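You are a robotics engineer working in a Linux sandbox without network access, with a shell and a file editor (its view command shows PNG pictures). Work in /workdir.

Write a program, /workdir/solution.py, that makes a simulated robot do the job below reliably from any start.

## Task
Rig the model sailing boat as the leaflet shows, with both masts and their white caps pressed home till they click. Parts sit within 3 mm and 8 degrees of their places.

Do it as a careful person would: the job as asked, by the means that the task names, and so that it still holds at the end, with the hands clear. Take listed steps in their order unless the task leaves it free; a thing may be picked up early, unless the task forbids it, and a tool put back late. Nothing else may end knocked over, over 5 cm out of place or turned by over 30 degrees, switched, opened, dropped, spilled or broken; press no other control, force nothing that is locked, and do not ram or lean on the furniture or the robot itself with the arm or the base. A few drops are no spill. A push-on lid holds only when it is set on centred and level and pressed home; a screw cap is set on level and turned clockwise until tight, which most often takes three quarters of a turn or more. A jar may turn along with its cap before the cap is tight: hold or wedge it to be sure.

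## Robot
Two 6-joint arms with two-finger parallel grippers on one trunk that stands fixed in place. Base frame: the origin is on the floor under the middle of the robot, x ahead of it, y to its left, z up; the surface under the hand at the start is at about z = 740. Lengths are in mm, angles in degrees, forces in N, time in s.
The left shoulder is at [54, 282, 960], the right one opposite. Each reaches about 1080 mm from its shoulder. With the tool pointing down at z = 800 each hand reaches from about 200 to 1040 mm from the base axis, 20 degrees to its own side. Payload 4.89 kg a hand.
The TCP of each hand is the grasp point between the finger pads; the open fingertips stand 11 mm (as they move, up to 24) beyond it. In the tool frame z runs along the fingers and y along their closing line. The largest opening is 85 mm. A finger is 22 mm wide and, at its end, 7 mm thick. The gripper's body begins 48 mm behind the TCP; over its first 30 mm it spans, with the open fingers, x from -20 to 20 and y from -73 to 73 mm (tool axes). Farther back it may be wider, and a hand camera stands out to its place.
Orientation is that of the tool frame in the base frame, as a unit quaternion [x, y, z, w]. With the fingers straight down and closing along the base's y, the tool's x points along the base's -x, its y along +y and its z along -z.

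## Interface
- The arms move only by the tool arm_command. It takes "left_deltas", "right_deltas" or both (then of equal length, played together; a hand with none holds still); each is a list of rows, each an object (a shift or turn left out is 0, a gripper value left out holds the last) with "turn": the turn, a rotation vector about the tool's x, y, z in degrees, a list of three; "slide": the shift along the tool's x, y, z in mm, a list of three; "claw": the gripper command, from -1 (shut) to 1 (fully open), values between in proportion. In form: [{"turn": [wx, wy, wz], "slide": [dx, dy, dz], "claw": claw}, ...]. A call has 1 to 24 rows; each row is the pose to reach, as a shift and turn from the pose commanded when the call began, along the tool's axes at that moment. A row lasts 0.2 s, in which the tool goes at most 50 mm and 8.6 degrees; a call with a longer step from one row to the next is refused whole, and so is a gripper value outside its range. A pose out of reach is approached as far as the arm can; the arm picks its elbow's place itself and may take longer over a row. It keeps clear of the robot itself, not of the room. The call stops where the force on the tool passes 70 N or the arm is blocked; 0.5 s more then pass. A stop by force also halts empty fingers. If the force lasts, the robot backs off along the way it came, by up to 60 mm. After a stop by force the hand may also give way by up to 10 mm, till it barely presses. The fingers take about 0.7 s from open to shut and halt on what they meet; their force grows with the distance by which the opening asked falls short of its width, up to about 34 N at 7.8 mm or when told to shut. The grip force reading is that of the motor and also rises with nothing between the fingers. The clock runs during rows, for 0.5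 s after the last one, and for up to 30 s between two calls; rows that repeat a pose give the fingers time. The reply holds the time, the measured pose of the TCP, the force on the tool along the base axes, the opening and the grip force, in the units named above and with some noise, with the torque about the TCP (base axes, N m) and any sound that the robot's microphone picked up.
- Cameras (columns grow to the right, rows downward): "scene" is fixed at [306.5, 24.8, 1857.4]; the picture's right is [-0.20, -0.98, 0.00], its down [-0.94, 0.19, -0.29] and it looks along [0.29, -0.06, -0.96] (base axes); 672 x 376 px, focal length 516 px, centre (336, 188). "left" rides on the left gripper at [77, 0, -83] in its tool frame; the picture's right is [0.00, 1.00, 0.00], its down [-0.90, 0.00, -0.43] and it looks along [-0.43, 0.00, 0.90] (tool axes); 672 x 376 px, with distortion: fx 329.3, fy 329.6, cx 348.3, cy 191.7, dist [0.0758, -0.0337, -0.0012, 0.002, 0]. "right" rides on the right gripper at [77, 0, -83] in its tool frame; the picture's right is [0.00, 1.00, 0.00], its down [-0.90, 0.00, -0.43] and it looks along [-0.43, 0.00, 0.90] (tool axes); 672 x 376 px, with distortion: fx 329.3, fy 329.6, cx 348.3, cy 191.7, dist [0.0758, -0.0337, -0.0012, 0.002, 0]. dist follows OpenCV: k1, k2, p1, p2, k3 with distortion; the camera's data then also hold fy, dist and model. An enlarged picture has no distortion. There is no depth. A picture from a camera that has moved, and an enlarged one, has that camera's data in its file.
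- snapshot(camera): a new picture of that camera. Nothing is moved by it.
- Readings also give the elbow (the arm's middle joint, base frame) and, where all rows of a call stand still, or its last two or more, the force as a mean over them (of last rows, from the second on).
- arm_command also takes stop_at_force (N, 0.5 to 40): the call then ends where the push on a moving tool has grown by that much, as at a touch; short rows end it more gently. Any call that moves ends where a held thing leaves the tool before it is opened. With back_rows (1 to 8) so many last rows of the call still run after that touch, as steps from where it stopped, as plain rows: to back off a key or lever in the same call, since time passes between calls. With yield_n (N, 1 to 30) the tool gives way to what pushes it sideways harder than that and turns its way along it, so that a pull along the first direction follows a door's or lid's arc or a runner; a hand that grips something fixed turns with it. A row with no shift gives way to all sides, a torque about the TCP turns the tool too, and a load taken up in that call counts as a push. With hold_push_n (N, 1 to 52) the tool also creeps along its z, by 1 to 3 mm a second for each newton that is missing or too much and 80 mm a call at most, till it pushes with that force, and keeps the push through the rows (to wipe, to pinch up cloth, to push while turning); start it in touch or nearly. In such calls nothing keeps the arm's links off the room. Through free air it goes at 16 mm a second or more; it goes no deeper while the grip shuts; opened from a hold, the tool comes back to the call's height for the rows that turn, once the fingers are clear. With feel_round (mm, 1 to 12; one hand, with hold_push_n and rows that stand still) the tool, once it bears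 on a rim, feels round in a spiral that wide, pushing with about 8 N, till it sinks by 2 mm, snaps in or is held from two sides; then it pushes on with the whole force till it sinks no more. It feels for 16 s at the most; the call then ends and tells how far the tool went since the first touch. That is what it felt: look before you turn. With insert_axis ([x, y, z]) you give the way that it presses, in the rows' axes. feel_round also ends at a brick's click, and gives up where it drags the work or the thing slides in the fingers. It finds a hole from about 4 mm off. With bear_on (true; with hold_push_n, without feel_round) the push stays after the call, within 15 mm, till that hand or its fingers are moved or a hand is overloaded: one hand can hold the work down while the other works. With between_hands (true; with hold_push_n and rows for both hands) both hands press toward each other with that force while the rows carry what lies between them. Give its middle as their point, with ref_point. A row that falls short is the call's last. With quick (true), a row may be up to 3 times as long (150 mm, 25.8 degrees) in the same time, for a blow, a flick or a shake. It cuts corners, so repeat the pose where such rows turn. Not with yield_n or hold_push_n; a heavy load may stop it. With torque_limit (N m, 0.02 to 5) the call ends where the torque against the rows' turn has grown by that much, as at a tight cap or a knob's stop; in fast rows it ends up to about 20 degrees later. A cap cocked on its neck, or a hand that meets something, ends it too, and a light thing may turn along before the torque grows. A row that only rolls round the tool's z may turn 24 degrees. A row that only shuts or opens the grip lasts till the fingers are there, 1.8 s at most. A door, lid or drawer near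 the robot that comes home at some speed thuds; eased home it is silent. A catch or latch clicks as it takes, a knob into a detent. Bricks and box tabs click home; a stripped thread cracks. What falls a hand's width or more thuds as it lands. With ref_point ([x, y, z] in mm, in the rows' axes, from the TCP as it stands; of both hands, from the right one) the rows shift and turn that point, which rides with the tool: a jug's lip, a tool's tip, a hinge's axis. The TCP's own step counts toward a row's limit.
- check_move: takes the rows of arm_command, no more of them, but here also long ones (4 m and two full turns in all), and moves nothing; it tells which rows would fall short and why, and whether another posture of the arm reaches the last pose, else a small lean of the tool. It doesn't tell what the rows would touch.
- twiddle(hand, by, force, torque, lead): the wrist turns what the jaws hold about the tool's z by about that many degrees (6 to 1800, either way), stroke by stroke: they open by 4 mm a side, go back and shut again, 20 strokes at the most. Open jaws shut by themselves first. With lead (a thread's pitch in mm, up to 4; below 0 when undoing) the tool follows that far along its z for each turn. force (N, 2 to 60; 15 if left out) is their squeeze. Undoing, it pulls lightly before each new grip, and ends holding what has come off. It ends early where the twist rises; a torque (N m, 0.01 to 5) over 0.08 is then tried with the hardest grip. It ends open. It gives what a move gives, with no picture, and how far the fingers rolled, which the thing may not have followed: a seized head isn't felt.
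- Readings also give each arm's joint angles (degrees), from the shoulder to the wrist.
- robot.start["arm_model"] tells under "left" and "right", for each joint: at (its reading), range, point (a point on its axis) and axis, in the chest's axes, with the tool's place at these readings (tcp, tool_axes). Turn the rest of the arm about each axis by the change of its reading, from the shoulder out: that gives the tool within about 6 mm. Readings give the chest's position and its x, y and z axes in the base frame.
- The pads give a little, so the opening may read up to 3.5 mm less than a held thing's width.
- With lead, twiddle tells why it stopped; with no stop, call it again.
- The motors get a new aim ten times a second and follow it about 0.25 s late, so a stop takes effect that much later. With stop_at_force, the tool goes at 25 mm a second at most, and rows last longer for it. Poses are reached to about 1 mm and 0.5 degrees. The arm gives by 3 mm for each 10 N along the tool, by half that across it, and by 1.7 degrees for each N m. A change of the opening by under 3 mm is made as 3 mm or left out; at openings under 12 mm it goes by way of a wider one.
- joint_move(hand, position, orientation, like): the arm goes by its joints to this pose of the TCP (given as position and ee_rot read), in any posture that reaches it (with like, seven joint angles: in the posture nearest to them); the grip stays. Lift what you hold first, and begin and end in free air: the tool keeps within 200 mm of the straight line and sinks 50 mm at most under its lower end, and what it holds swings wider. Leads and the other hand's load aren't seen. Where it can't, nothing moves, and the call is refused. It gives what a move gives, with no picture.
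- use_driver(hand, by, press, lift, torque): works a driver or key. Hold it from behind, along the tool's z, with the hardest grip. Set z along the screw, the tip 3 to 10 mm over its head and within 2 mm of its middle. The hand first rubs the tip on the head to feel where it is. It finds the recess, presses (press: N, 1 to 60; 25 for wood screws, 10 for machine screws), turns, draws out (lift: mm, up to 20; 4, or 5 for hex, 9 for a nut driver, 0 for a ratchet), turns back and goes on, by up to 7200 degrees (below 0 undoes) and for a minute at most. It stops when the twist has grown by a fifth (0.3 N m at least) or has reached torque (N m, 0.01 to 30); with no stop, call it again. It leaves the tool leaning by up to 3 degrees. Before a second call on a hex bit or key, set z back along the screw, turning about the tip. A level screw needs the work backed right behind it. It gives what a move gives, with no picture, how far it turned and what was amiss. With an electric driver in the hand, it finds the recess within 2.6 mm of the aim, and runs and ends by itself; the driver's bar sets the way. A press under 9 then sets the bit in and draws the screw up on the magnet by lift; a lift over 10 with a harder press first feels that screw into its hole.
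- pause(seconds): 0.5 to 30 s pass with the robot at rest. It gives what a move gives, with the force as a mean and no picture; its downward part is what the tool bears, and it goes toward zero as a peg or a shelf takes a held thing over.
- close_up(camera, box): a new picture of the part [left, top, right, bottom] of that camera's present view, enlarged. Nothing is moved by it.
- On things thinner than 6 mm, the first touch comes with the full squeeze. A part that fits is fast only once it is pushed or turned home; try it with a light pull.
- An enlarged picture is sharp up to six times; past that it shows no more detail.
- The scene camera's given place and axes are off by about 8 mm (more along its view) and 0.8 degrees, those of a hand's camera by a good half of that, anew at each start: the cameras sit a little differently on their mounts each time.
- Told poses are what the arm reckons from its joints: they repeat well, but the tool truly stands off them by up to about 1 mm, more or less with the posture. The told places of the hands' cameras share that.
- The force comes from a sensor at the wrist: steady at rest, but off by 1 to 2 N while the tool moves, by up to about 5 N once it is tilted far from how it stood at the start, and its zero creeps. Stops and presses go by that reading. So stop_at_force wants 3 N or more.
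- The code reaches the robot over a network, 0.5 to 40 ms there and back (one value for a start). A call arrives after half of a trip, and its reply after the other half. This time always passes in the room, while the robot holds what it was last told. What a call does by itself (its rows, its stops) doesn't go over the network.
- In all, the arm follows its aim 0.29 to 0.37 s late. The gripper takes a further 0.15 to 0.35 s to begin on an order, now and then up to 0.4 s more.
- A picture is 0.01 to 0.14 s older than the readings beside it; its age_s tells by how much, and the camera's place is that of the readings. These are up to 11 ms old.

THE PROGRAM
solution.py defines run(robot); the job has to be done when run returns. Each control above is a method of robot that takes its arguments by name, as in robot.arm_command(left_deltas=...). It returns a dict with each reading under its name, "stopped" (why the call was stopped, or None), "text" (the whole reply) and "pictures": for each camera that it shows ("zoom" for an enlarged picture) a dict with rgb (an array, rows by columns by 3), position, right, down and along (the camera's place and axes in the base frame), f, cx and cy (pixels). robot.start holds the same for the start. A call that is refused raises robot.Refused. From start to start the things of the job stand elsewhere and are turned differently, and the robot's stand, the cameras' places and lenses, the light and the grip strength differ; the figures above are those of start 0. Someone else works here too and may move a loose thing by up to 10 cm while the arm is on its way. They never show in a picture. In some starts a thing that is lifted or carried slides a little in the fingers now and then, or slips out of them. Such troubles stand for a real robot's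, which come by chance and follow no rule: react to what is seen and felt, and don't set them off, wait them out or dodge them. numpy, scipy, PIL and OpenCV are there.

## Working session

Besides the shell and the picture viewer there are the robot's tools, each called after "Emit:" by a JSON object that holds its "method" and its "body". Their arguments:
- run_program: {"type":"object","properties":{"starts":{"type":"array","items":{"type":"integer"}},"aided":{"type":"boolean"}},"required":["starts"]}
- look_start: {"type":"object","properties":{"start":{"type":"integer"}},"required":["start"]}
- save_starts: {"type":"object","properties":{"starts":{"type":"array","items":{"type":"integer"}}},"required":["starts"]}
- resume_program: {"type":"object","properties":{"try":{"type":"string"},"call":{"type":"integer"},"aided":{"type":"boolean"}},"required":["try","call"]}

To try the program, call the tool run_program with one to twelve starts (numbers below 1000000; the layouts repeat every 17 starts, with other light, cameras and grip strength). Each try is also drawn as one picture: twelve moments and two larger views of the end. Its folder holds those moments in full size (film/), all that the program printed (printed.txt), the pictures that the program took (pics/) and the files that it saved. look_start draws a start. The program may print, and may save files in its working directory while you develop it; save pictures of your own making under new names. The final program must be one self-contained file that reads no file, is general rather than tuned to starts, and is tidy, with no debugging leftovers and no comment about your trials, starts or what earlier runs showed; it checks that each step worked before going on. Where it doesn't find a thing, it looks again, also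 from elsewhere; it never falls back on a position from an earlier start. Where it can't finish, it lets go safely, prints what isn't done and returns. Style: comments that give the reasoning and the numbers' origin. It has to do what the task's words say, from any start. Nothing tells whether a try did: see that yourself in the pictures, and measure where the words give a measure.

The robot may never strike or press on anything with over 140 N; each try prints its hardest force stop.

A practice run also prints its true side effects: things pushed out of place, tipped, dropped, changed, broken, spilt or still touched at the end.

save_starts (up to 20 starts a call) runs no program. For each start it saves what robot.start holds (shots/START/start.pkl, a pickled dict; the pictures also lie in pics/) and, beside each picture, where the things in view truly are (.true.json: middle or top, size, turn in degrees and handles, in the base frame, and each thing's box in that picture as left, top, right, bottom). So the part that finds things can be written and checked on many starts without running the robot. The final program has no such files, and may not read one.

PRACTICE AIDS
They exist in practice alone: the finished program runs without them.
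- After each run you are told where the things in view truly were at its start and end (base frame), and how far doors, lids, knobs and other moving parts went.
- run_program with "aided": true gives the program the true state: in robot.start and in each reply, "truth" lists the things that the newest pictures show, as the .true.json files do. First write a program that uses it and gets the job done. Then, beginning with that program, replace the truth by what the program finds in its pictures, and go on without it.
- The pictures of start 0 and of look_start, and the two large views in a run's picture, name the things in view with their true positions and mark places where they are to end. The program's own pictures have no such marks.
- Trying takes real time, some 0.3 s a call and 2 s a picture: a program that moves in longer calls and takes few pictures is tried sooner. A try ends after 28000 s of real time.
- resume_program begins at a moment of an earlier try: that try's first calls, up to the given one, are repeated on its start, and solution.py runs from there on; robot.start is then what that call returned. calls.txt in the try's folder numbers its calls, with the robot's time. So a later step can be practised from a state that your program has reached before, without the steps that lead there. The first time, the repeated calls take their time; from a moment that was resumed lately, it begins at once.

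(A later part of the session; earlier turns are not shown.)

Emit:
{"method": "run_program", "body": {"starts": [46,47,48,49,50,51,52,53,54,55,56,57]}}

```text
start 46: the program ran to its end; ended at 1126 s after 573 calls; force stops 0; side effects: none; picture: runs/030_start46/film.png
truly, at the start (base frame, mm): model boat hull middle [662.0, 24.0, 790.0], turned -92.0 degrees; hiking pole middle [821.0, 460.0, 763.0], turned -94.0 degrees; hiking pole middle [816.0, 418.0, 763.0], turned -90.0 degrees; hiking pole middle [816.0, 386.0, 763.0], turned -90.0 degrees; hiking pole middle [816.0, 354.0, 763.0], turned -90.0 degrees; hiking pole middle [816.0, 322.0, 763.0], turned -90.0 degrees; hiking pole middle [816.0, 290.0, 763.0], turned -90.0 degrees; thwart middle [862.0, 196.0, 761.0], turned -92.0 degrees; thwart middle [865.0, 145.0, 761.0], turned -90.0 degrees; thwart middle [865.0, 59.0, 757.0], turned -86.0 degrees; water keg middle [785.0, 157.0, 758.0], turned 123.0 degrees; water keg middle [783.0, 108.0, 758.0], turned -15.0 degrees; name board middle [865.0, -115.0, 764.0], turned -90.0 degrees; steering oar middle [620.0, -334.0, 782.0], turned -90.0 degrees; mainsail middle [927.0, -320.0, 750.0], turned 160.0 degrees; foresail middle [839.0, -451.0, 757.0], turned 124.0 degrees
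truly, at the end (base frame, mm): model boat hull middle [662.0, 24.0, 790.0], turned -92.0 degrees; hiking pole middle [700.0, 154.0, 830.0], turned -92.0 degrees; hiking pole middle [696.0, 121.0, 830.0], turned -92.0 degrees; hiking pole middle [694.0, 90.0, 830.0], turned -92.0 degrees; hiking pole middle [691.0, 58.0, 830.0], turned -92.0 degrees; hiking pole middle [691.0, 25.0, 830.0], turned -93.0 degrees; hiking pole middle [692.0, -7.0, 830.0], turned -92.0 degrees; thwart middle [661.0, -125.0, 828.0], turned -92.0 degrees; thwart middle [665.0, -40.0, 828.0], turned -92.0 degrees; thwart middle [674.0, 230.0, 828.0], turned 88.0 degrees; water keg middle [663.0, -83.0, 821.0], turned 26.0 degrees; water keg middle [672.0, 190.0, 821.0], turned 118.0 degrees; name board middle [600.0, 28.0, 776.0], turned -92.0 degrees; steering oar middle [676.0, 282.0, 832.0], turned -92.0 degrees; mainsail middle [632.0, 21.0, 905.0], turned -92.0 degrees; foresail middle [641.0, -86.0, 890.0], turned -92.0 degrees
advance: the right arm was stopped on its way
The boat is rigged.

start 47: the program ran to its end; ended at 1110 s after 567 calls; force stops 0; side effects: none; picture: runs/030_start47/film.png
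truly, at the start (base frame, mm): model boat hull middle [603.0, 43.0, 790.0], turned -91.0 degrees; hiking pole middle [766.0, 450.0, 763.0], turned -90.0 degrees; hiking pole middle [766.0, 418.0, 763.0], turned -90.0 degrees; hiking pole middle [766.0, 386.0, 763.0], turned -90.0 degrees; hiking pole middle [766.0, 354.0, 763.0], turned -90.0 degrees; hiking pole middle [766.0, 322.0, 763.0], turned -90.0 degrees; hiking pole middle [771.0, 280.0, 763.0], turned -90.0 degrees; thwart middle [815.0, 201.0, 761.0], turned -90.0 degrees; thwart middle [813.0, 158.0, 761.0], turned -91.0 degrees; thwart middle [815.0, 89.0, 761.0], turned -90.0 degrees; water keg middle [848.0, -135.0, 766.0], turned 5.0 degrees; water keg middle [745.0, 109.0, 758.0], turned 68.0 degrees; name board middle [815.0, -115.0, 764.0], turned -90.0 degrees; steering oar middle [570.0, -334.0, 782.0], turned -90.0 degrees; mainsail middle [848.0, -320.0, 750.0], turned 166.0 degrees; foresail middle [764.0, -461.0, 746.0], turned 128.0 degrees
truly, at the end (base frame, mm): model boat hull middle [603.0, 43.0, 790.0], turned -91.0 degrees; hiking pole middle [638.0, 173.0, 830.0], turned -91.0 degrees; hiking pole middle [636.0, 141.0, 830.0], turned -91.0 degrees; hiking pole middle [633.0, 109.0, 830.0], turned -91.0 degrees; hiking pole middle [631.0, 77.0, 830.0], turned -91.0 degrees; hiking pole middle [632.0, 45.0, 830.0], turned -91.0 degrees; hiking pole middle [633.0, 13.0, 830.0], turned -91.0 degrees; thwart middle [607.0, -107.0, 828.0], turned -91.0 degrees; thwart middle [608.0, -22.0, 828.0], turned -91.0 degrees; thwart middle [611.0, 249.0, 828.0], turned -91.0 degrees; water keg middle [610.0, 208.0, 821.0], turned 67.0 degrees; name board middle [542.0, 44.0, 776.0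], turned -91.0 degrees; steering oar middle [611.0, 301.0, 832.0], turned -91.0 degrees; mainsail middle [573.0, 38.0, 905.0], turned -91.0 degrees; foresail middle [585.0, -68.0, 890.0], turned -92.0 degrees; masthead cap middle [607.0, -106.0, 976.0], turned 63.0 degrees
The boat is rigged.

start 48: the program ran to its end; ended at 1147 s after 581 calls; force stops 0; side effects: none; picture: runs/030_start48/film.png
truly, at the start (base frame, mm): model boat hull middle [568.0, -91.0, 790.0], turned -89.0 degrees; hiking pole middle [702.0, 359.0, 763.0], turned -87.0 degrees; hiking pole middle [716.0, 318.0, 763.0], turned -90.0 degrees; hiking pole middle [716.0, 286.0, 763.0], turned -90.0 degrees; hiking pole middle [716.0, 254.0, 763.0], turned -90.0 degrees; hiking pole middle [716.0, 222.0, 763.0], turned -90.0 degrees; hiking pole middle [716.0, 190.0, 763.0], turned -90.0 degrees; thwart middle [765.0, 101.0, 761.0], turned -90.0 degrees; thwart middle [764.0, 35.0, 761.0], turned -88.0 degrees; thwart middle [765.0, -11.0, 761.0], turned -90.0 degrees; water keg middle [694.0, -208.0, 758.0], turned 122.0 degrees; water keg middle [677.0, -366.0, 758.0], turned -116.0 degrees; name board middle [765.0, -215.0, 764.0], turned -90.0 degrees; steering oar middle [520.0, -434.0, 782.0], turned -90.0 degrees; mainsail middle [860.0, -497.0, 747.0], turned -110.0 degrees; foresail middle [473.0, -472.0, 748.0], turned -106.0 degrees
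truly, at the end (base frame, mm): model boat hull middle [568.0, -91.0, 790.0], turned -89.0 degrees; hiking pole middle [598.0, 40.0, 830.0], turned -89.0 degrees; hiking pole middle [597.0, 9.0, 830.0], turned -89.0 degrees; hiking pole middle [595.0, -23.0, 830.0], turned -89.0 degrees; hiking pole middle [595.0, -55.0, 830.0], turned -89.0 degrees; hiking pole middle [596.0, -88.0, 830.0], turned -89.0 degrees; hiking pole middle [598.0, -119.0, 830.0], turned -89.0 degrees; thwart middle [577.0, -240.0, 828.0], turned -89.0 degrees; thwart middle [574.0, -155.0, 828.0], turned -89.0 degrees; thwart middle [567.0, 116.0, 828.0], turned -89.0 degrees; water keg middle [576.0, -198.0, 821.0], turned 90.0 degrees; water keg middle [568.0, 75.0, 821.0], turned -157.0 degrees; name board middle [506.0, -90.0, 776.0], turned -89.0 degrees; steering oar middle [566.0, 167.0, 832.0], turned -89.0 degrees; mainsail middle [538.0, -96.0, 905.0], turned -89.0 degrees; foresail middle [554.0, -202.0, 890.0], turned -89.0 degrees
The boat is rigged.

start 49: the program ran to its end; ended at 1029 s after 538 calls; force stops 0; side effects: none; picture: runs/030_start49/film.png
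truly, at the start (base frame, mm): model boat hull middle [531.0, 72.0, 790.0], turned -89.0 degrees; hiking pole middle [716.0, 450.0, 763.0], turned -90.0 degrees; hiking pole middle [716.0, 418.0, 763.0], turned -90.0 degrees; hiking pole middle [716.0, 386.0, 763.0], turned -90.0 degrees; hiking pole middle [716.0, 354.0, 763.0], turned -90.0 degrees; hiking pole middle [716.0, 322.0, 763.0], turned -90.0 degrees; hiking pole middle [716.0, 290.0, 763.0], turned -90.0 degrees; thwart middle [770.0, 174.0, 761.0], turned -93.0 degrees; thwart middle [763.0, 131.0, 761.0], turned -91.0 degrees; thwart middle [765.0, 89.0, 761.0], turned -90.0 degrees; water keg middle [645.0, -47.0, 758.0], turned -136.0 degrees; water keg middle [837.0, -298.0, 758.0], turned -109.0 degrees; name board middle [765.0, -115.0, 764.0], turned -90.0 degrees; steering oar middle [520.0, -334.0, 782.0], turned -90.0 degrees; mainsail middle [733.0, -323.0, 851.0], turned -90.0 degrees; foresail middle [606.0, -345.0, 837.0], turned -90.0 degrees
truly, at the end (base frame, mm): model boat hull middle [531.0, 72.0, 790.0], turned -89.0 degrees; hiking pole middle [561.0, 204.0, 830.0], turned -89.0 degrees; hiking pole middle [560.0, 172.0, 830.0], turned -89.0 degrees; hiking pole middle [558.0, 139.0, 830.0], turned -89.0 degrees; hiking pole middle [558.0, 108.0, 830.0], turned -89.0 degrees; hiking pole middle [560.0, 75.0, 830.0], turned -89.0 degrees; hiking pole middle [561.0, 44.0, 830.0], turned -89.0 degrees; thwart middle [539.0, -77.0, 828.0], turned -90.0 degrees; thwart middle [537.0, 8.0, 828.0], turned -88.0 degrees; thwart middle [532.0, 279.0, 828.0], turned -89.0 degrees; water keg middle [538.0, -35.0, 821.0], turned 114.0 degrees; water keg middle [532.0, 238.0, 821.0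], turned -136.0 degrees; name board middle [469.0, 72.0, 776.0], turned -89.0 degrees; steering oar middle [531.0, 330.0, 832.0], turned -89.0 degrees; mainsail middle [500.0, 66.0, 905.0], turned -88.0 degrees; foresail middle [517.0, -39.0, 890.0], turned -89.0 degrees
The boat is rigged.

start 50: the program ran to its end; ended at 4318 s after 2462 calls; force stops 0; side effects: none; picture: runs/030_start50/film.png
truly, at the start (base frame, mm): model boat hull middle [608.0, 27.0, 790.0], turned -90.0 degrees; hiking pole middle [766.0, 450.0, 763.0], turned -90.0 degrees; hiking pole middle [766.0, 418.0, 763.0], turned -90.0 degrees; hiking pole middle [766.0, 386.0, 763.0], turned -90.0 degrees; hiking pole middle [766.0, 354.0, 763.0], turned -90.0 degrees; hiking pole middle [766.0, 322.0, 763.0], turned -90.0 degrees; hiking pole middle [766.0, 290.0, 763.0], turned -90.0 degrees; thwart middle [817.0, 194.0, 761.0], turned -79.0 degrees; thwart middle [815.0, 145.0, 761.0], turned -90.0 degrees; thwart middle [818.0, 84.0, 761.0], turned -89.0 degrees; water keg middle [718.0, -75.0, 758.0], turned -141.0 degrees; water keg middle [726.0, 160.0, 758.0], turned -129.0 degrees; name board middle [815.0, -115.0, 764.0], turned -90.0 degrees; steering oar middle [570.0, -334.0, 782.0], turned -90.0 degrees; mainsail middle [887.0, -305.0, 748.0], turned -33.0 degrees; foresail middle [656.0, -345.0, 837.0], turned -90.0 degrees
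truly, at the end (base frame, mm): model boat hull middle [608.0, 27.0, 790.0], turned -90.0 degrees; hiking pole middle [642.0, 157.0, 830.0], turned -90.0 degrees; hiking pole middle [640.0, 125.0, 830.0], turned -90.0 degrees; hiking pole middle [637.0, 93.0, 830.0], turned -90.0 degrees; hiking pole middle [637.0, 62.0, 830.0], turned -90.0 degrees; hiking pole middle [637.0, 30.0, 830.0], turned -90.0 degrees; hiking pole middle [638.0, -2.0, 830.0], turned -90.0 degrees; thwart middle [612.0, -122.0, 828.0], turned -90.0 degrees; thwart middle [613.0, -38.0, 828.0], turned -90.0 degrees; thwart middle [614.0, 233.0, 828.0], turned -90.0 degrees; water keg middle [613.0, -81.0, 821.0], turned 117.0 degrees; water keg middle [613.0, 193.0, 821.0], turned -49.0 degrees; name board middle [546.0, 28.0, 776.0], turned -90.0 degrees; steering oar middle [614.0, 285.0, 832.0], turned -90.0 degrees; mainsail middle [578.0, 22.0, 905.0], turned -90.0 degrees; foresail middle [591.0, -84.0, 890.0], turned -91.0 degrees
advance: the forward keg is not where it was
advance: the foresail's cap is not where it was
advance: no way was found to grip the foresail's cap
advance: the foresail's cap is not where it was
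advance: no way was found to grip the foresail's cap
advance: the foresail's cap is not where it was
advance: no way was found to grip the foresail's cap
advance: the foresail's cap is not where it was
advance: no way was found to grip the foresail's cap
advance: the foresail's cap is not where it was
advance: the foresail's cap was not found
advance: the foresail's cap was not found
advance: the foresail's cap was not found
advance: the foresail's cap was not found
advance: the foresail's cap is not where it was
advance: the foresail's cap was not found
advance: no way was found to grip the foresail's cap
Not done: foresail's cap

start 51: the program crashed; ended at 3455 s after 1812 calls; force stops 0; side effects: wyole leaflet on the floor; picture: runs/030_start51/film.png
truly, at the start (base frame, mm): model boat hull middle [575.0, -16.0, 790.0], turned -90.0 degrees; hiking pole middle [716.0, 400.0, 763.0], turned -90.0 degrees; hiking pole middle [716.0, 368.0, 763.0], turned -90.0 degrees; hiking pole middle [716.0, 336.0, 763.0], turned -90.0 degrees; hiking pole middle [716.0, 304.0, 763.0], turned -90.0 degrees; hiking pole middle [716.0, 272.0, 763.0], turned -90.0 degrees; hiking pole middle [716.0, 240.0, 763.0], turned -90.0 degrees; thwart middle [763.0, 146.0, 761.0], turned -85.0 degrees; thwart middle [765.0, 95.0, 761.0], turned -90.0 degrees; thwart middle [762.0, 47.0, 761.0], turned -91.0 degrees; water keg middle [693.0, -142.0, 751.0], turned 88.0 degrees; water keg middle [726.0, -213.0, 766.0], turned 154.0 degrees; name board middle [765.0, -165.0, 764.0], turned -90.0 degrees; steering oar middle [520.0, -384.0, 782.0], turned -90.0 degrees; mainsail middle [777.0, -371.0, 750.0], turned 179.0 degrees; foresail middle [606.0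, -395.0, 837.0], turned -90.0 degrees
truly, at the end (base frame, mm): model boat hull middle [575.0, -16.0, 790.0], turned -90.0 degrees; hiking pole middle [716.0, 400.0, 763.0], turned -90.0 degrees; hiking pole middle [716.0, 368.0, 763.0], turned -90.0 degrees; hiking pole middle [716.0, 336.0, 763.0], turned -90.0 degrees; hiking pole middle [716.0, 304.0, 763.0], turned -90.0 degrees; hiking pole middle [716.0, 272.0, 763.0], turned -90.0 degrees; hiking pole middle [716.0, 240.0, 763.0], turned -90.0 degrees; thwart middle [763.0, 146.0, 761.0], turned -85.0 degrees; thwart middle [765.0, 95.0, 761.0], turned -90.0 degrees; thwart middle [762.0, 47.0, 761.0], turned -91.0 degrees; water keg middle [693.0, -142.0, 751.0], turned 88.0 degrees; water keg middle [580.0, 150.0, 821.0], turned 66.0 degrees; name board middle [765.0, -165.0, 764.0], turned -90.0 degrees; steering oar middle [520.0, -384.0, 782.0], turned -90.0 degrees; mainsail middle [777.0, -371.0, 750.0], turned 179.0 degrees; masthead cap middle [683.0, -232.0, 749.0], turned -12.0 degrees
ent call last):
  File "solution.py", line 2391, in advance
    plan = Planner(self, part).best()
  File "solution.py", line 2482, in new
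    t = time.process_time(); r = old(self, *a, **k); after(self, r, time.process_time() - t, *a, **k); return r
                                 ~~~^^^^^^^^^^^^^^^
  File "solution.py", line 1943, in best
    return plan if plan and (plan.cost < 2 * REGRASP + 20 or self.part.moves > 1) else self.aside()
                                                                                       ~~~~~~~~~~^^
  File "solution.py", line 1908, in aside
    raise HemmedIn(f"no way was found to grip the {self.part.name}")
<run_path>.HemmedIn: no way was found to grip the forward keg

During handling of the above exception, another exception occurred:

Traceback (most recent call last):
  File "solution.py", line 2552, in run
    def run(robot): _run(Spy(robot))
                    ~~~~^^^^^^^^^^^^
  File "solution.py", line 2456, in run
    job.work()
    ~~~~~~~~^^
  File "solution.py", line 2446, in work
    if not self.attempt(self.advance, part, times=1):
           ~~~~~~~~~~~~^^^^^^^^^^^^^^^^^^^^^^^^^^^^^
  File "solution.py", line 2425, in attempt
    step(*args)
    ~~~~^^^^^^^
  File "solution.py", line 2482, in new
    t = time.process_time(); r = old(self, *a, **k); after(self, r, time.process_time() - t, *a, **k); return r
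                                 ~~~^^^^^^^^^^^^^^^
  File "solution.py", line 2393, in advance
    return self.fetch_out(part)
           ~~~~~~~~~~~~~~^^^^^^
  File "solution.py", line 2312, in fetch_out
    loose = [other for other in self.loose_round(part, part.middle) if not Planner(self, other).pinned]
                                                                           ~~~~~~~^^^^^^^^^^^^^
  File "solution.py", line 1762, in __init__
    self.tools, self.landings = np.array([grip.tool for grip in self.grips]), part.seat() @ part.landings
                                                                              ~~~~~~~~~^^
  File "solution.py", line 1167, in seat
    return self.base.pose @ self.goal
           ~~~~~~~~~~~~~~~^~~~~~~~~~~
ValueError: matmul: Input operand 0 does not have enough dimensions (has 0, gufunc core with signature (n?,k),(k,m?)->(n?,m?) requires 1)

start 52: the program ran to its end; ended at 1341 s after 682 calls; force stops 0; side effects: none; picture: runs/030_start52/film.png
truly, at the start (base frame, mm): model boat hull middle [908.0, -16.0, 790.0], turned 94.0 degrees; hiking pole middle [751.0, -453.0, 763.0], turned 88.0 degrees; hiking pole middle [733.0, -418.0, 763.0], turned 90.0 degrees; hiking pole middle [733.0, -386.0, 763.0], turned 90.0 degrees; hiking pole middle [733.0, -354.0, 763.0], turned 90.0 degrees; hiking pole middle [733.0, -322.0, 763.0], turned 90.0 degrees; hiking pole middle [733.0, -290.0, 763.0], turned 90.0 degrees; thwart middle [687.0, -200.0, 761.0], turned 89.0 degrees; thwart middle [685.0, -145.0, 761.0], turned 90.0 degrees; thwart middle [685.0, -89.0, 761.0], turned 90.0 degrees; water keg middle [780.0, -146.0, 758.0], turned 173.0 degrees; water keg middle [763.0, 247.0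, 758.0], turned -26.0 degrees; name board middle [685.0, 115.0, 764.0], turned 90.0 degrees; steering oar middle [930.0, 334.0, 782.0], turned 90.0 degrees; mainsail middle [595.0, 287.0, 746.0], turned -38.0 degrees; foresail middle [732.0, 414.0, 776.0], turned -171.0 degrees
truly, at the end (base frame, mm): model boat hull middle [827.0, 49.0, 790.0], turned 98.0 degrees; hiking pole middle [812.0, -85.0, 830.0], turned 98.0 degrees; hiking pole middle [809.0, -53.0, 830.0], turned 98.0 degrees; hiking pole middle [807.0, -21.0, 830.0], turned 98.0 degrees; hiking pole middle [804.0, 11.0, 830.0], turned 98.0 degrees; hiking pole middle [799.0, 43.0, 830.0], turned 98.0 degrees; hiking pole middle [792.0, 74.0, 830.0], turned 98.0 degrees; thwart middle [801.0, 196.0, 828.0], turned 98.0 degrees; thwart middle [813.0, 111.0, 828.0], turned 98.0 degrees; thwart middle [851.0, -156.0, 828.0], turned 98.0 degrees; water keg middle [807.0, 155.0, 821.0], turned -153.0 degrees; water keg middle [845.0, -116.0, 821.0], turned 65.0 degrees; name board middle [888.0, 56.0, 776.0], turned 98.0 degrees; steering oar middle [858.0, -207.0, 832.0], turned 98.0 degrees; mainsail middle [856.0, 58.0, 905.0], turned 98.0 degrees; foresail middle [829.0, 162.0, 890.0], turned 98.0 degrees
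The boat is rigged.

start 53: the program ran to its end; ended at 1050 s after 552 calls; force stops 0; side effects: none; picture: runs/030_start53/film.png
truly, at the start (base frame, mm): model boat hull middle [627.0, 67.0, 790.0], turned -88.0 degrees; hiking pole middle [791.0, 506.0, 763.0], turned -87.0 degrees; hiking pole middle [766.0, 468.0, 763.0], turned -90.0 degrees; hiking pole middle [766.0, 436.0, 763.0], turned -90.0 degrees; hiking pole middle [766.0, 404.0, 763.0], turned -90.0 degrees; hiking pole middle [766.0, 372.0, 763.0], turned -90.0 degrees; hiking pole middle [766.0, 340.0, 763.0], turned -90.0 degrees; thwart middle [808.0, 242.0, 761.0], turned -90.0 degrees; thwart middle [815.0, 195.0, 761.0], turned -90.0 degrees; thwart middle [815.0, 139.0, 761.0], turned -90.0 degrees; water keg middle [777.0, -26.0, 766.0], turned 104.0 degrees; water keg middle [761.0, -74.0, 758.0], turned 173.0 degrees; name board middle [815.0, -65.0, 764.0], turned -90.0 degrees; steering oar middle [570.0, -284.0, 782.0], turned -90.0 degrees; mainsail middle [867.0, -256.0, 750.0], turned 173.0 degrees; foresail middle [656.0, -295.0, 837.0], turned -90.0 degrees
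truly, at the end (base frame, mm): model boat hull middle [627.0, 67.0, 790.0], turned -88.0 degrees; hiking pole middle [656.0, 199.0, 830.0], turned -89.0 degrees; hiking pole middle [655.0, 167.0, 830.0], turned -88.0 degrees; hiking pole middle [655.0, 135.0, 830.0], turned -89.0 degrees; hiking pole middle [654.0, 103.0, 830.0], turned -88.0 degrees; hiking pole middle [655.0, 71.0, 830.0], turned -88.0 degrees; hiking pole middle [657.0, 40.0, 830.0], turned -89.0 degrees; thwart middle [636.0, -82.0, 828.0], turned -89.0 degrees; thwart middle [634.0, 3.0, 828.0], turned -88.0 degrees; thwart middle [626.0, 274.0, 828.0], turned -88.0 degrees; water keg middle [635.0, -39.0, 821.0], turned -1.0 degrees; water keg middle [627.0, 234.0, 821.0], turned -175.0 degrees; name board middle [565.0, 67.0, 776.0], turned -88.0 degrees; steering oar middle [625.0, 325.0, 832.0], turned -88.0 degrees; mainsail middle [597.0, 62.0, 905.0], turned -88.0 degrees; foresail middle [613.0, -44.0, 890.0], turned -89.0 degrees
The boat is rigged.

start 54: the program ran to its end; ended at 1952 s after 959 calls; force stops 0; side effects: none; picture: runs/030_start54/film.png
truly, at the start (base frame, mm): model boat hull middle [916.0, -92.0, 790.0], turned -80.0 degrees; hiking pole middle [685.0, -508.0, 763.0], turned 93.0 degrees; hiking pole middle [683.0, -468.0, 763.0], turned 90.0 degrees; hiking pole middle [683.0, -436.0, 763.0], turned 90.0 degrees; hiking pole middle [683.0, -404.0, 763.0], turned 90.0 degrees; hiking pole middle [683.0, -372.0, 763.0], turned 90.0 degrees; hiking pole middle [683.0, -340.0, 763.0], turned 90.0 degrees; thwart middle [637.0, -239.0, 761.0], turned 88.0 degrees; thwart middle [635.0, -195.0, 761.0], turned 90.0 degrees;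 thwart middle [633.0, -134.0, 761.0], turned 89.0 degrees; water keg middle [769.0, 146.0, 758.0], turned 6.0 degrees; water keg middle [733.0, -294.0, 758.0], turned -23.0 degrees; name board middle [635.0, 65.0, 764.0], turned 90.0 degrees; steering oar middle [880.0, 284.0, 782.0], turned 90.0 degrees; mainsail middle [667.0, 273.0, 851.0], turned 90.0 degrees; foresail middle [794.0, 295.0, 837.0], turned 90.0 degrees
truly, at the end (base frame, mm): model boat hull middle [848.0, -131.0, 790.0], turned -83.0 degrees; hiking pole middle [866.0, 3.0, 830.0], turned -83.0 degrees; hiking pole middle [867.0, -30.0, 830.0], turned 97.0 degrees; hiking pole middle [870.0, -62.0, 830.0], turned -84.0 degrees; hiking pole middle [873.0, -93.0, 830.0], turned -84.0 degrees; hiking pole middle [876.0, -126.0, 830.0], turned -84.0 degrees; hiking pole middle [881.0, -157.0, 830.0], turned -84.0 degrees; thwart middle [869.0, -279.0, 828.0], turned -84.0 degrees; thwart middle [860.0, -195.0, 828.0], turned 96.0 degrees; thwart middle [829.0, 75.0, 828.0], turned -83.0 degrees; water keg middle [864.0, -236.0, 821.0], turned -48.0 degrees; water keg middle [834.0, 34.0, 821.0], turned 20.0 degrees; name board middle [784.0, -136.0, 781.0], turned -83.0 degrees; steering oar middle [823.0, 125.0, 832.0], turned -83.0 degrees; mainsail middle [819.0, -139.0, 905.0], turned -84.0 degrees; foresail middle [844.0, -243.0, 890.0], turned -84.0 degrees
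advance: no way was found to grip the name board
advance: no way was found to grip the name board
advance: no way was found to grip the name board
advance: no way was found to grip the name board
advance: the fingers missed the name board
advance: the right arm was stopped on its way
Not done: name board

start 55: the program ran to its end; ended at 1140 s after 624 calls; force stops 0; side effects: none; picture: runs/030_start55/film.png
truly, at the start (base frame, mm): model boat hull middle [527.0, 206.0, 790.0], turned -79.0 degrees; hiking pole middle [788.0, 507.0, 763.0], turned -87.0 degrees; hiking pole middle [766.0, 468.0, 763.0], turned -90.0 degrees; hiking pole middle [766.0, 436.0, 763.0], turned -90.0 degrees; hiking pole middle [766.0, 404.0, 763.0], turned -90.0 degrees; hiking pole middle [766.0, 372.0, 763.0], turned -90.0 degrees; hiking pole middle [766.0, 340.0, 763.0], turned -90.0 degrees; thwart middle [815.0, 251.0, 761.0], turned -90.0 degrees; thwart middle [815.0, 195.0, 761.0], turned -90.0 degrees; thwart middle [817.0, 152.0, 761.0], turned -91.0 degrees; water keg middle [897.0, 352.0, 758.0], turned 106.0 degrees; water keg middle [818.0, 89.0, 766.0], turned 180.0 degrees; name board middle [815.0, -65.0, 764.0], turned -90.0 degrees; steering oar middle [570.0, -284.0, 782.0], turned -90.0 degrees; mainsail middle [888.0, -252.0, 746.0], turned -62.0 degrees; foresail middle [481.0, -140.0, 746.0], turned 0.0 degrees
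truly, at the end (base frame, mm): model boat hull middle [528.0, 208.0, 790.0], turned -79.0 degrees; hiking pole middle [535.0, 342.0, 830.0], turned -79.0 degrees; hiking pole middle [539.0, 311.0, 830.0], turned -78.0 degrees; hiking pole middle [544.0, 280.0, 830.0], turned -78.0 degrees; hiking pole middle [548.0, 247.0, 830.0], turned -79.0 degrees; hiking pole middle [556.0, 216.0, 830.0], turned -78.0 degrees; hiking pole middle [564.0, 184.0, 830.0], turned -79.0 degrees; thwart middle [562.0, 63.0, 828.0], turned -79.0 degrees; thwart middle [546.0, 146.0, 828.0], turned -78.0 degrees; thwart middle [491.0, 411.0, 828.0], turned -79.0 degrees; water keg middle [500.0, 371.0, 821.0], turned 165.0 degrees; name board middle [468.0, 196.0, 776.0], turned -79.0 degrees; steering oar middle [482.0, 461.0, 832.0], turned -79.0 degrees; mainsail middle [499.0, 197.0, 905.0], turned -78.0 degrees; foresail middle [533.0, 95.0, 890.0], turned -79.0 degrees; masthead cap middle [546.0, 146.0, 1006.0], turned 118.0 degrees
advance: the pole 1 does not go into its place
The boat is rigged.

start 56: the program ran to its end; ended at 1058 s after 546 calls; force stops 0; side effects: none; picture: runs/030_start56/film.png
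truly, at the start (base frame, mm): model boat hull middle [610.0, 68.0, 790.0], turned -86.0 degrees; hiking pole middle [771.0, 504.0, 763.0], turned -89.0 degrees; hiking pole middle [766.0, 468.0, 763.0], turned -90.0 degrees; hiking pole middle [766.0, 436.0, 763.0], turned -90.0 degrees; hiking pole middle [766.0, 404.0, 763.0], turned -90.0 degrees; hiking pole middle [766.0, 372.0, 763.0], turned -90.0 degrees; hiking pole middle [766.0, 340.0, 763.0], turned -90.0 degrees; thwart middle [813.0, 248.0, 761.0], turned -85.0 degrees; thwart middle [814.0, 187.0, 761.0], turned -90.0 degrees; thwart middle [813.0, 116.0, 759.0], turned -90.0 degrees; water keg middle [960.0, -175.0, 758.0], turned -39.0 degrees; water keg middle [868.0, 41.0, 758.0], turned -104.0 degrees; name board middle [815.0, -65.0, 764.0], turned -90.0 degrees; steering oar middle [570.0, -284.0, 782.0], turned -90.0 degrees; mainsail middle [783.0, -273.0, 851.0], turned -90.0 degrees; foresail middle [656.0, -295.0, 837.0], turned -90.0 degrees
truly, at the end (base frame, mm): model boat hull middle [610.0, 68.0, 790.0], turned -86.0 degrees; hiking pole middle [636.0, 201.0, 830.0], turned -86.0 degrees; hiking pole middle [635.0, 169.0, 830.0], turned -86.0 degrees; hiking pole middle [635.0, 138.0, 830.0], turned -86.0 degrees; hiking pole middle [636.0, 105.0, 830.0], turned -86.0 degrees; hiking pole middle [639.0, 73.0, 830.0], turned -86.0 degrees; hiking pole middle [642.0, 41.0, 830.0], turned -86.0 degrees; thwart middle [625.0, -80.0, 828.0], turned -86.0 degrees; thwart middle [619.0, 5.0, 828.0], turned -86.0 degrees; thwart middle [602.0, 275.0, 828.0], turned -86.0 degrees; water keg middle [622.0, -38.0, 821.0], turned 155.0 degrees; water keg middle [605.0, 234.0, 821.0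], turned -171.0 degrees; name board middle [548.0, 65.0, 776.0], turned -86.0 degrees; steering oar middle [599.0, 326.0, 832.0], turned -86.0 degrees; mainsail middle [580.0, 61.0, 905.0], turned -86.0 degrees; foresail middle [600.0, -44.0, 890.0], turned -86.0 degrees
The boat is rigged.

start 57: the program ran to its end; ended at 1108 s after 598 calls; force stops 0; side effects: none; picture: runs/030_start57/film.png
truly, at the start (base frame, mm): model boat hull middle [531.0, 17.0, 790.0], turned -90.0 degrees; hiking pole middle [716.0, 400.0, 763.0], turned -90.0 degrees; hiking pole middle [716.0, 368.0, 763.0], turned -90.0 degrees; hiking pole middle [716.0, 336.0, 763.0], turned -90.0 degrees; hiking pole middle [716.0, 304.0, 763.0], turned -90.0 degrees; hiking pole middle [716.0, 272.0, 763.0], turned -90.0 degrees; hiking pole middle [702.0, 235.0, 763.0], turned -87.0 degrees; thwart middle [765.0, 151.0, 761.0], turned -90.0 degrees; thwart middle [765.0, 95.0, 761.0], turned -90.0 degrees; thwart middle [766.0, 38.0, 761.0], turned -91.0 degrees; water keg middle [667.0, -8.0, 758.0], turned -11.0 degrees; water keg middle [669.0, -73.0, 758.0], turned 162.0 degrees; name board middle [765.0, -165.0, 764.0], turned -90.0 degrees; steering oar middle [520.0, -384.0, 782.0], turned -90.0 degrees; mainsail middle [733.0, -373.0, 851.0], turned -90.0 degrees; foresail middle [606.0, -395.0, 837.0], turned -90.0 degrees
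truly, at the end (base frame, mm): model boat hull middle [531.0, 17.0, 790.0], turned -90.0 degrees; hiking pole middle [566.0, 148.0, 830.0], turned -90.0 degrees; hiking pole middle [563.0, 115.0, 830.0], turned -90.0 degrees; hiking pole middle [561.0, 83.0, 830.0], turned -90.0 degrees; hiking pole middle [559.0, 52.0, 830.0], turned -89.0 degrees; hiking pole middle [560.0, 20.0, 830.0], turned -90.0 degrees; hiking pole middle [562.0, -13.0, 830.0], turned -90.0 degrees; thwart middle [536.0, -133.0, 828.0], turned -90.0 degrees; thwart middle [536.0, -47.0, 828.0], turned -91.0 degrees; thwart middle [537.0, 223.0, 828.0], turned -90.0 degrees; water keg middle [535.0, -90.0, 821.0], turned -17.0 degrees; water keg middle [538.0, 182.0, 821.0], turned 168.0 degrees; name board middle [470.0, 18.0, 776.0], turned -90.0 degrees; steering oar middle [538.0, 275.0, 832.0], turned -90.0 degrees; mainsail middle [502.0, 13.0, 905.0], turned -91.0 degrees; foresail middle [513.0, -94.0, 890.0], turned -90.0 degrees
advance: the fingers missed the foresail's cap
The boat is rigged.
```

```bash
cd /workdir; ls; wc -l src/*; cat runs/030_start51/printed.txt | tail -40
```

```text
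dev
mk.sh
pics
runs
shots
solution.py
src
start0
   121 src/a_geometry.py
   456 src/b_models.py
   358 src/c_vision.py
   158 src/d_arm.py
   275 src/e_scene.py
   301 src/f_looking.py
   274 src/g_planning.py
   233 src/h_handling.py
   282 src/i_job.py
  2458 total
                                                                                       ~~~~~~~~~~^^
  File "solution.py", line 1908, in aside
    raise HemmedIn(f"no way was found to grip the {self.part.name}")
<run_path>.HemmedIn: no way was found to grip the forward keg

During handling of the above exception, another exception occurred:

Traceback (most recent call last):
  File "solution.py", line 2552, in run
    def run(robot): _run(Spy(robot))
                    ~~~~^^^^^^^^^^^^
  File "solution.py", line 2456, in run
    job.work()
    ~~~~~~~~^^
  File "solution.py", line 2446, in work
    if not self.attempt(self.advance, part, times=1):
           ~~~~~~~~~~~~^^^^^^^^^^^^^^^^^^^^^^^^^^^^^
  File "solution.py", line 2425, in attempt
    step(*args)
    ~~~~^^^^^^^
  File "solution.py", line 2482, in new
    t = time.process_time(); r = old(self, *a, **k); after(self, r, time.process_time() - t, *a, **k); return r
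                                 ~~~^^^^^^^^^^^^^^^
  File "solution.py", line 2393, in advance
    return self.fetch_out(part)
           ~~~~~~~~~~~~~~^^^^^^
  File "solution.py", line 2312, in fetch_out
    loose = [other for other in self.loose_round(part, part.middle) if not Planner(self, other).pinned]
                                                                           ~~~~~~~^^^^^^^^^^^^^
  File "solution.py", line 1762, in __init__
    self.tools, self.landings = np.array([grip.tool for grip in self.grips]), part.seat() @ part.landings
                                                                              ~~~~~~~~~^^
  File "solution.py", line 1167, in seat
    return self.base.pose @ self.goal
           ~~~~~~~~~~~~~~~^~~~~~~~~~~
ValueError: matmul: Input operand 0 does not have enough dimensions (has 0, gufunc core with signature (n?,k),(k,m?)->(n?,m?) requires 1)
```

```bash
cd /workdir; cat src/i_job.py
```

```text
# ---------------------------------------------------------------------------- the job

TRIES = 16          # steps for each part: one is the rule, a change of grip or a push home takes another


class Job(Handler):
    """Works through the leaflet, checks each step and mends what went wrong."""

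    def find_hull(self):
        """Look where the hull was and round there; failing that, all over the table."""
        last, self.hull.doubtful = self.hull.pose, True
        for attempt in range(2):
            views = self.survey() if attempt else self.look_round(last[:3, 3])
            span = np.array([-150, 150]) * (1 + attempt)
            starts = [last, self.find_standing(self.hull, views, last[0, 3] + span, last[1, 3] + span).pose]
            fits = []
            for T in starts:
                self.hull.put(T)        # with all that sits on it
                fits.append(refine(self.hull.model, T, views, self.solids(self.hull), (3, 3, 1, 0.2, 0.2, 1)))
            self.hull.put(last)
            fit = max(fits, key=lambda fit: fit.support)
            if fit.support > SURE - 0.15:
                self.hull.put(fit.pose)
                self.hull.doubtful = False
                return
        raise Trouble("the hull was not found")

    def shortfall(self, hull):
        """By how much the arms fall short of working upright at the slot and the mastheads of a hull there."""
        board = self.parts[0]
        slot = board.goal @ board.landings[0] @ pose((49, 0, 35), DOWN)
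        tools = hull @ np.array([backed(slot, BACK), pose((STATION["green"], 0, 310), DOWN), pose((STATION["orange"], 0, 200), DOWN)])
        stretch = np.min([arm.posture(tools)[0] for arm in self.arms], 0)
        return np.maximum(stretch - (REACH - 12), 0) @ (0 if board.done else 6, 1, 1)

    def slide_hull(self, off=None):
        """Slide the hull well into the arms' reach, and off a part that it hems in; False if that would gain little.

        Kegs and caps that stand in its way are put aside first.
        """
        hull = self.hull
        small = [part for part in self.known(off) if part.model.radius < SMALL and part.carrier is None]
        riders = [part for part in self.parts if part.carrier is not None]
        fixed = cKDTree(self.skin(hull, off, *small, *riders)[:, :2])
        whole, stand = (apply(hull.pose, np.unique(np.round(points / 5) * (5, 5, 0), axis=0))
                        for points in (hull.model.skin, hull.model.skin[hull.model.skin[:, 2] < STAND]))

        def swept(shift, points=whole):
            return (points + steps(0 * Z, shift, 15)[:, None]).reshape(-1, 3)

        def apart(part, points):
            return norm(points[:, :2] - part.middle[:2]).min()

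        def gap(shift):
            return fixed.query(swept(shift)[:, :2], distance_upper_bound=20)[0].min()

        def cost(shift):
            crowding = 0 if off is None else 4 * max(55 - apart(off, whole + shift), 0)
            return self.shortfall(shifted(hull.pose, shift)) + norm(shift) / 8 + crowding

        def extra(i):
            if gap(shifts[i]) < least_gap or off and apart(off, swept(shifts[i], stand)) < apart(off, stand) - 2:
                return np.inf
            return 10 * sum(apart(part, swept(shifts[i])) < 38 for part in small)

        shifts, least_gap = patch(range(-150, 41, 5), range(-200, 201, 10), [0]), min(12, gap(0 * Z) - 1)
        least, (i,) = next(ranked(np.array([cost(shift) for shift in shifts]), extra), (np.inf, [0]))
        if least > cost(0 * Z) - 25:
            return False
        for part in small:
            if part.doubtful or apart(part, swept(shifts[i])) < 38:
                self.find(part)
            if apart(part, swept(shifts[i])) < 38:
                self.carry_out(part, Planner(self, part).aside(swept(shifts[i])))
                self.find(part)
        self.drag_hull(shifts[i])
        return True

    def drag_hull(self, shift):
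        """Slide the hull over the table by its gunwale, held near the middle; it takes some 6 N."""
        walls = [(x, side * half_beam(x), GUNWALE - 6) for x in (-82, -50, -18, 14, 47, 92) for side in (1, -1)]
        grips = list(grips_at(walls, (Y, -Y), 8, (6,)))
        tools, points = self.hull.pose @ np.array([grip.tool for grip in grips]), self.skin()
        levers = abs(np.cross(apply(self.hull.pose, [grip.point for grip in grips]) - self.hull.middle, unit(shift))[:, 2])
        costs = np.array([strain(arm, tools, RISE) + strain(arm, shifted(tools, shift), RISE) + levers / 2 for arm in self.arms])
        for _, (a, g) in ranked(costs, lambda a, g: room(self, self.arms[a], tools[g], 22, points, RISE)):
            arm = self.arms[a]
            self.give_way(arm)
            self.travel(arm, backed(tools[g], BACK), 22)
            wall = apply(self.hull.pose, [grips[g].point])
            if not self.agree([self.shoot(arm, wall, 70)], [self.hull], wall[0])[0]:
                raise Trouble("the hull is not where it was")
            if arm.glide(self.hull.pose @ grips[g].tool, step=3, stop_at_force=6)["stopped"]:
                raise Trouble("the fingers met something on their way to the gunwale")
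            arm.set_fingers(0)
            start = arm.tool[:3, 3]
            arm.glide(shifted(arm.tool, shift), step=4, stop_at_force=25)
            self.hull.put(shifted(self.hull.pose, (arm.tool[:3, 3] - start) * (1, 1, 0)))
            arm.set_fingers(22)
            arm.move(backed(arm.tool, BACK), step=12)
            return self.find_hull()
        raise Trouble("the hull is out of reach")

    def carry_out(self, part, plan):
        """Follow a plan; if the part went to its seat, returns the arms that look at it."""
        if not part.held:
            self.grasp(part, plan.first)
            self.lift(part)
        if plan.second:
            self.hand_over(part, plan.stage, plan.second)
        elif plan.stage is not None:
            return self.put_down(part, plan.stage)
        return self.place(part, (plan.second or plan.first).landing)

    def loose_round(self, part, place):
        """The other parts near a place that could be lifted off, the last in the leaflet first."""
        return [other for other in self.known(part)[::-1] if other in self.parts and norm(other.middle - place) < 250
                and not other.clicked and not any(rider.base is other and rider.done for rider in self.parts)]

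    def clear_seat(self, part):
        """Put aside the stray part that lies nearest to a seat that is blocked."""
        seat = cKDTree(apply(part.seat(), part.model.skin))
        gaps = {other: seat.query(apply(other.pose, other.model.skin))[0].min()
                for other in self.loose_round(part, part.seat()[:3, 3]) if not other.done}
        if min(gaps.values(), default=np.inf) > BACK:
            raise Trouble(f"the {part.name}'s place is out of reach")
        stray = min(gaps, key=gaps.get)
        self.put_by(part)
        self.find(stray)
        self.carry_out(stray, Planner(self, stray).aside())

    def fetch_out(self, part):
        """Get at a part that is hemmed in: by a tight grip, with loose parts moved first, or by sliding the hull off it."""
        loose = [other for other in self.loose_round(part, part.middle) if not Planner(self, other).pinned]
        hold, in_the_way = Planner(self, part, loose).squeeze_in(loose)
        if hold is None:
            on_the_table = apply(part.pose, part.model.marks)[:, 2].min() < TABLE + PLATE_TOP + 3
            if not (on_the_table and self.slide_hull(off=part)):
                raise Trouble(f"no way was found to grip the {part.name}")
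            return self.find(part)
        for other in in_the_way:
            self.carry_out(other, Planner(self, other).aside(part.middle + 70 * COMPASS))
        self.grasp(part, hold, TIGHT)
        self.lift(part, crawl=True)

    def inspect(self, part, views):
        """Note where a part is that was just seated; it gets a closer look unless the pictures show it so."""
        part.doubtful = True
        if not self.agree(views, part.bases(), part.seat()[:3, 3])[0]:
            self.find_hull()
        else:
            fit = polish(part.model, part.nearest_seat(), views, self.solids(part), (1.5, 1.5, 1.5, 3, 3, 3))
            if fit.support > SURE + 0.05 and fit.seen > 25:
                part.note(fit.pose)
        if part.clicked and (part.doubtful or not part.sits()):
            part.note(part.seat())      # only a part that is home clicks
        elif part.doubtful or not part.sits():
            self.find(part)

    def still_sits(self, part):
        """Look at a part that was seated.  Taking it out again can do harm, so that needs plain evidence."""
        views, supports, seated = [], [], part.offset
        for _ in range(2):
            views.append(self.look(apply(part.pose, part.model.marks), [part], [unit(view.eye - part.middle) for view in views]))
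            self.agree(views[-1:], part.bases(), part.seat()[:3, 3])
            fit = polish(part.model, part.pose, views[-1:], self.solids(part), (1, 1, 0.5, 1.5, 1.5, 1.5))
            supports += [fit.support] if fit.seen > 25 else []
            if max(supports, default=0) > SURE - 0.05:
                return True
        if supports:
            with contextlib.suppress(Trouble):
                self.find(part)
            if not part.sits(2) or part.doubtful and max(supports) < SURE - 0.25:
                return False
        part.offset, part.carrier, part.doubtful = seated, part.base, False
        return True

    def get_clear(self):
        """After a trouble: note a part that has slipped away, and draw the hands back, an empty one first."""
        for arm in sorted(self.arms, key=lambda arm: self.load(arm) is not None):
            arm.read(self.robot.pause(seconds=0.5))
            part = self.load(arm)
            if part and arm.opening < part.grip.width - 4.5:
                part.put(shifted(part.pose, (TABLE + 10 - part.middle[2]) * Z))
                part.doubtful, part = True, None
            if self.clearance(arm, arm.tool[None], arm.opening, self.obstacles(arm), part) < 20:
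                arm.glide(raised(arm.tool, part.entry + RISE) if part else backed(arm.tool, BACK), step=4, stop_at_force=20)

    def recover(self, part):
        """Get the hands clear, and see again where things are: what has dropped may have knocked others."""
        self.get_clear()
        for other in self.parts:
            if other.held:
                other.setbacks += 1
                other.failures[tuple(other.grip.point)] += 1
                self.travel(other.carrier, other.carrier.home)
        part.doubtful = not part.held
        self.audit(part.bases()[1:] if part.held else self.parts)

    def is_fast(self, part):
        """What has clicked stays, and a mast holds its thwart down."""
        return any(other.clicked and (other is part or other.base is part) for other in self.parts)

    def advance(self, part):
        """One step toward the part's seat, from whatever state it is in."""
        if part.doubtful and not part.held:
            self.find(part)
        if part is self.parts[0] and not part.held and not part.started():
            self.slide_hull()
        watchers = None
        if part.held or not (part.sits() or part.started()):
            try:
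                plan = Planner(self, part).best()
            except HemmedIn:
                return self.fetch_out(part)
            except Blocked:
                return self.clear_seat(part)
            watchers = self.carry_out(part, plan)
        elif not part.sits() or part.clicked != part.clicks:
            watchers = self.push_home(part)
        if watchers:
            self.inspect(part, [self.shoot(arm, apply(part.seat(), part.model.marks), 25) for arm in watchers])
        part.done = part.sits() and part.clicked == part.clicks

    def put_by(self, part):
        """Lay a held part on the table, to free the hand."""
        self.get_clear()
        if part.held:
            self.carry_out(part, Planner(self, part).aside())

    def audit(self, parts):
        """See where the hull is, and that those of the parts that only lie in place still do."""
        self.find_hull()
        for part in parts:
            if part.done and not self.is_fast(part):
                part.done = self.still_sits(part)

    def park(self):
        self.get_clear()
        for arm in self.arms:
            self.give_way(arm)

    def attempt(self, step, *args, times=3):
        """Carry out a step, telling of its troubles; False if it keeps failing."""
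        for _ in range(times):
            try:
                step(*args)
                return True
            except (Trouble, self.robot.Refused) as trouble:
                print(f"{step.__name__}: {trouble}")
        return False

    def next_part(self):
        """The first part in the leaflet that is still to do and can be done; the hands are freed of any other."""
        part = next((part for part in self.parts if not part.done and part.ready and part.tries < TRIES), None)
        part = None if self.hull.doubtful else part         # nothing is safe to do round a hull that is lost
        for other in self.parts:
            if other.held and other is not part and not self.attempt(self.put_by, other):
                return None
        return part

    def work(self):
        if not self.attempt(self.take_stock):
            return
        for _ in range(3):
            while part := self.next_part():
                part.tries += 1
                if not self.attempt(self.advance, part, times=1):
                    self.attempt(self.recover, part)
            self.attempt(self.audit, self.parts)
            if not self.next_part():
                break
        self.attempt(self.park)


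def run(robot):
    job = Job(robot)
    job.work()
    left = [part.name for part in job.parts if not part.done]
    print("Not done: " + ", ".join(left) if left else "The boat is rigged.")
```

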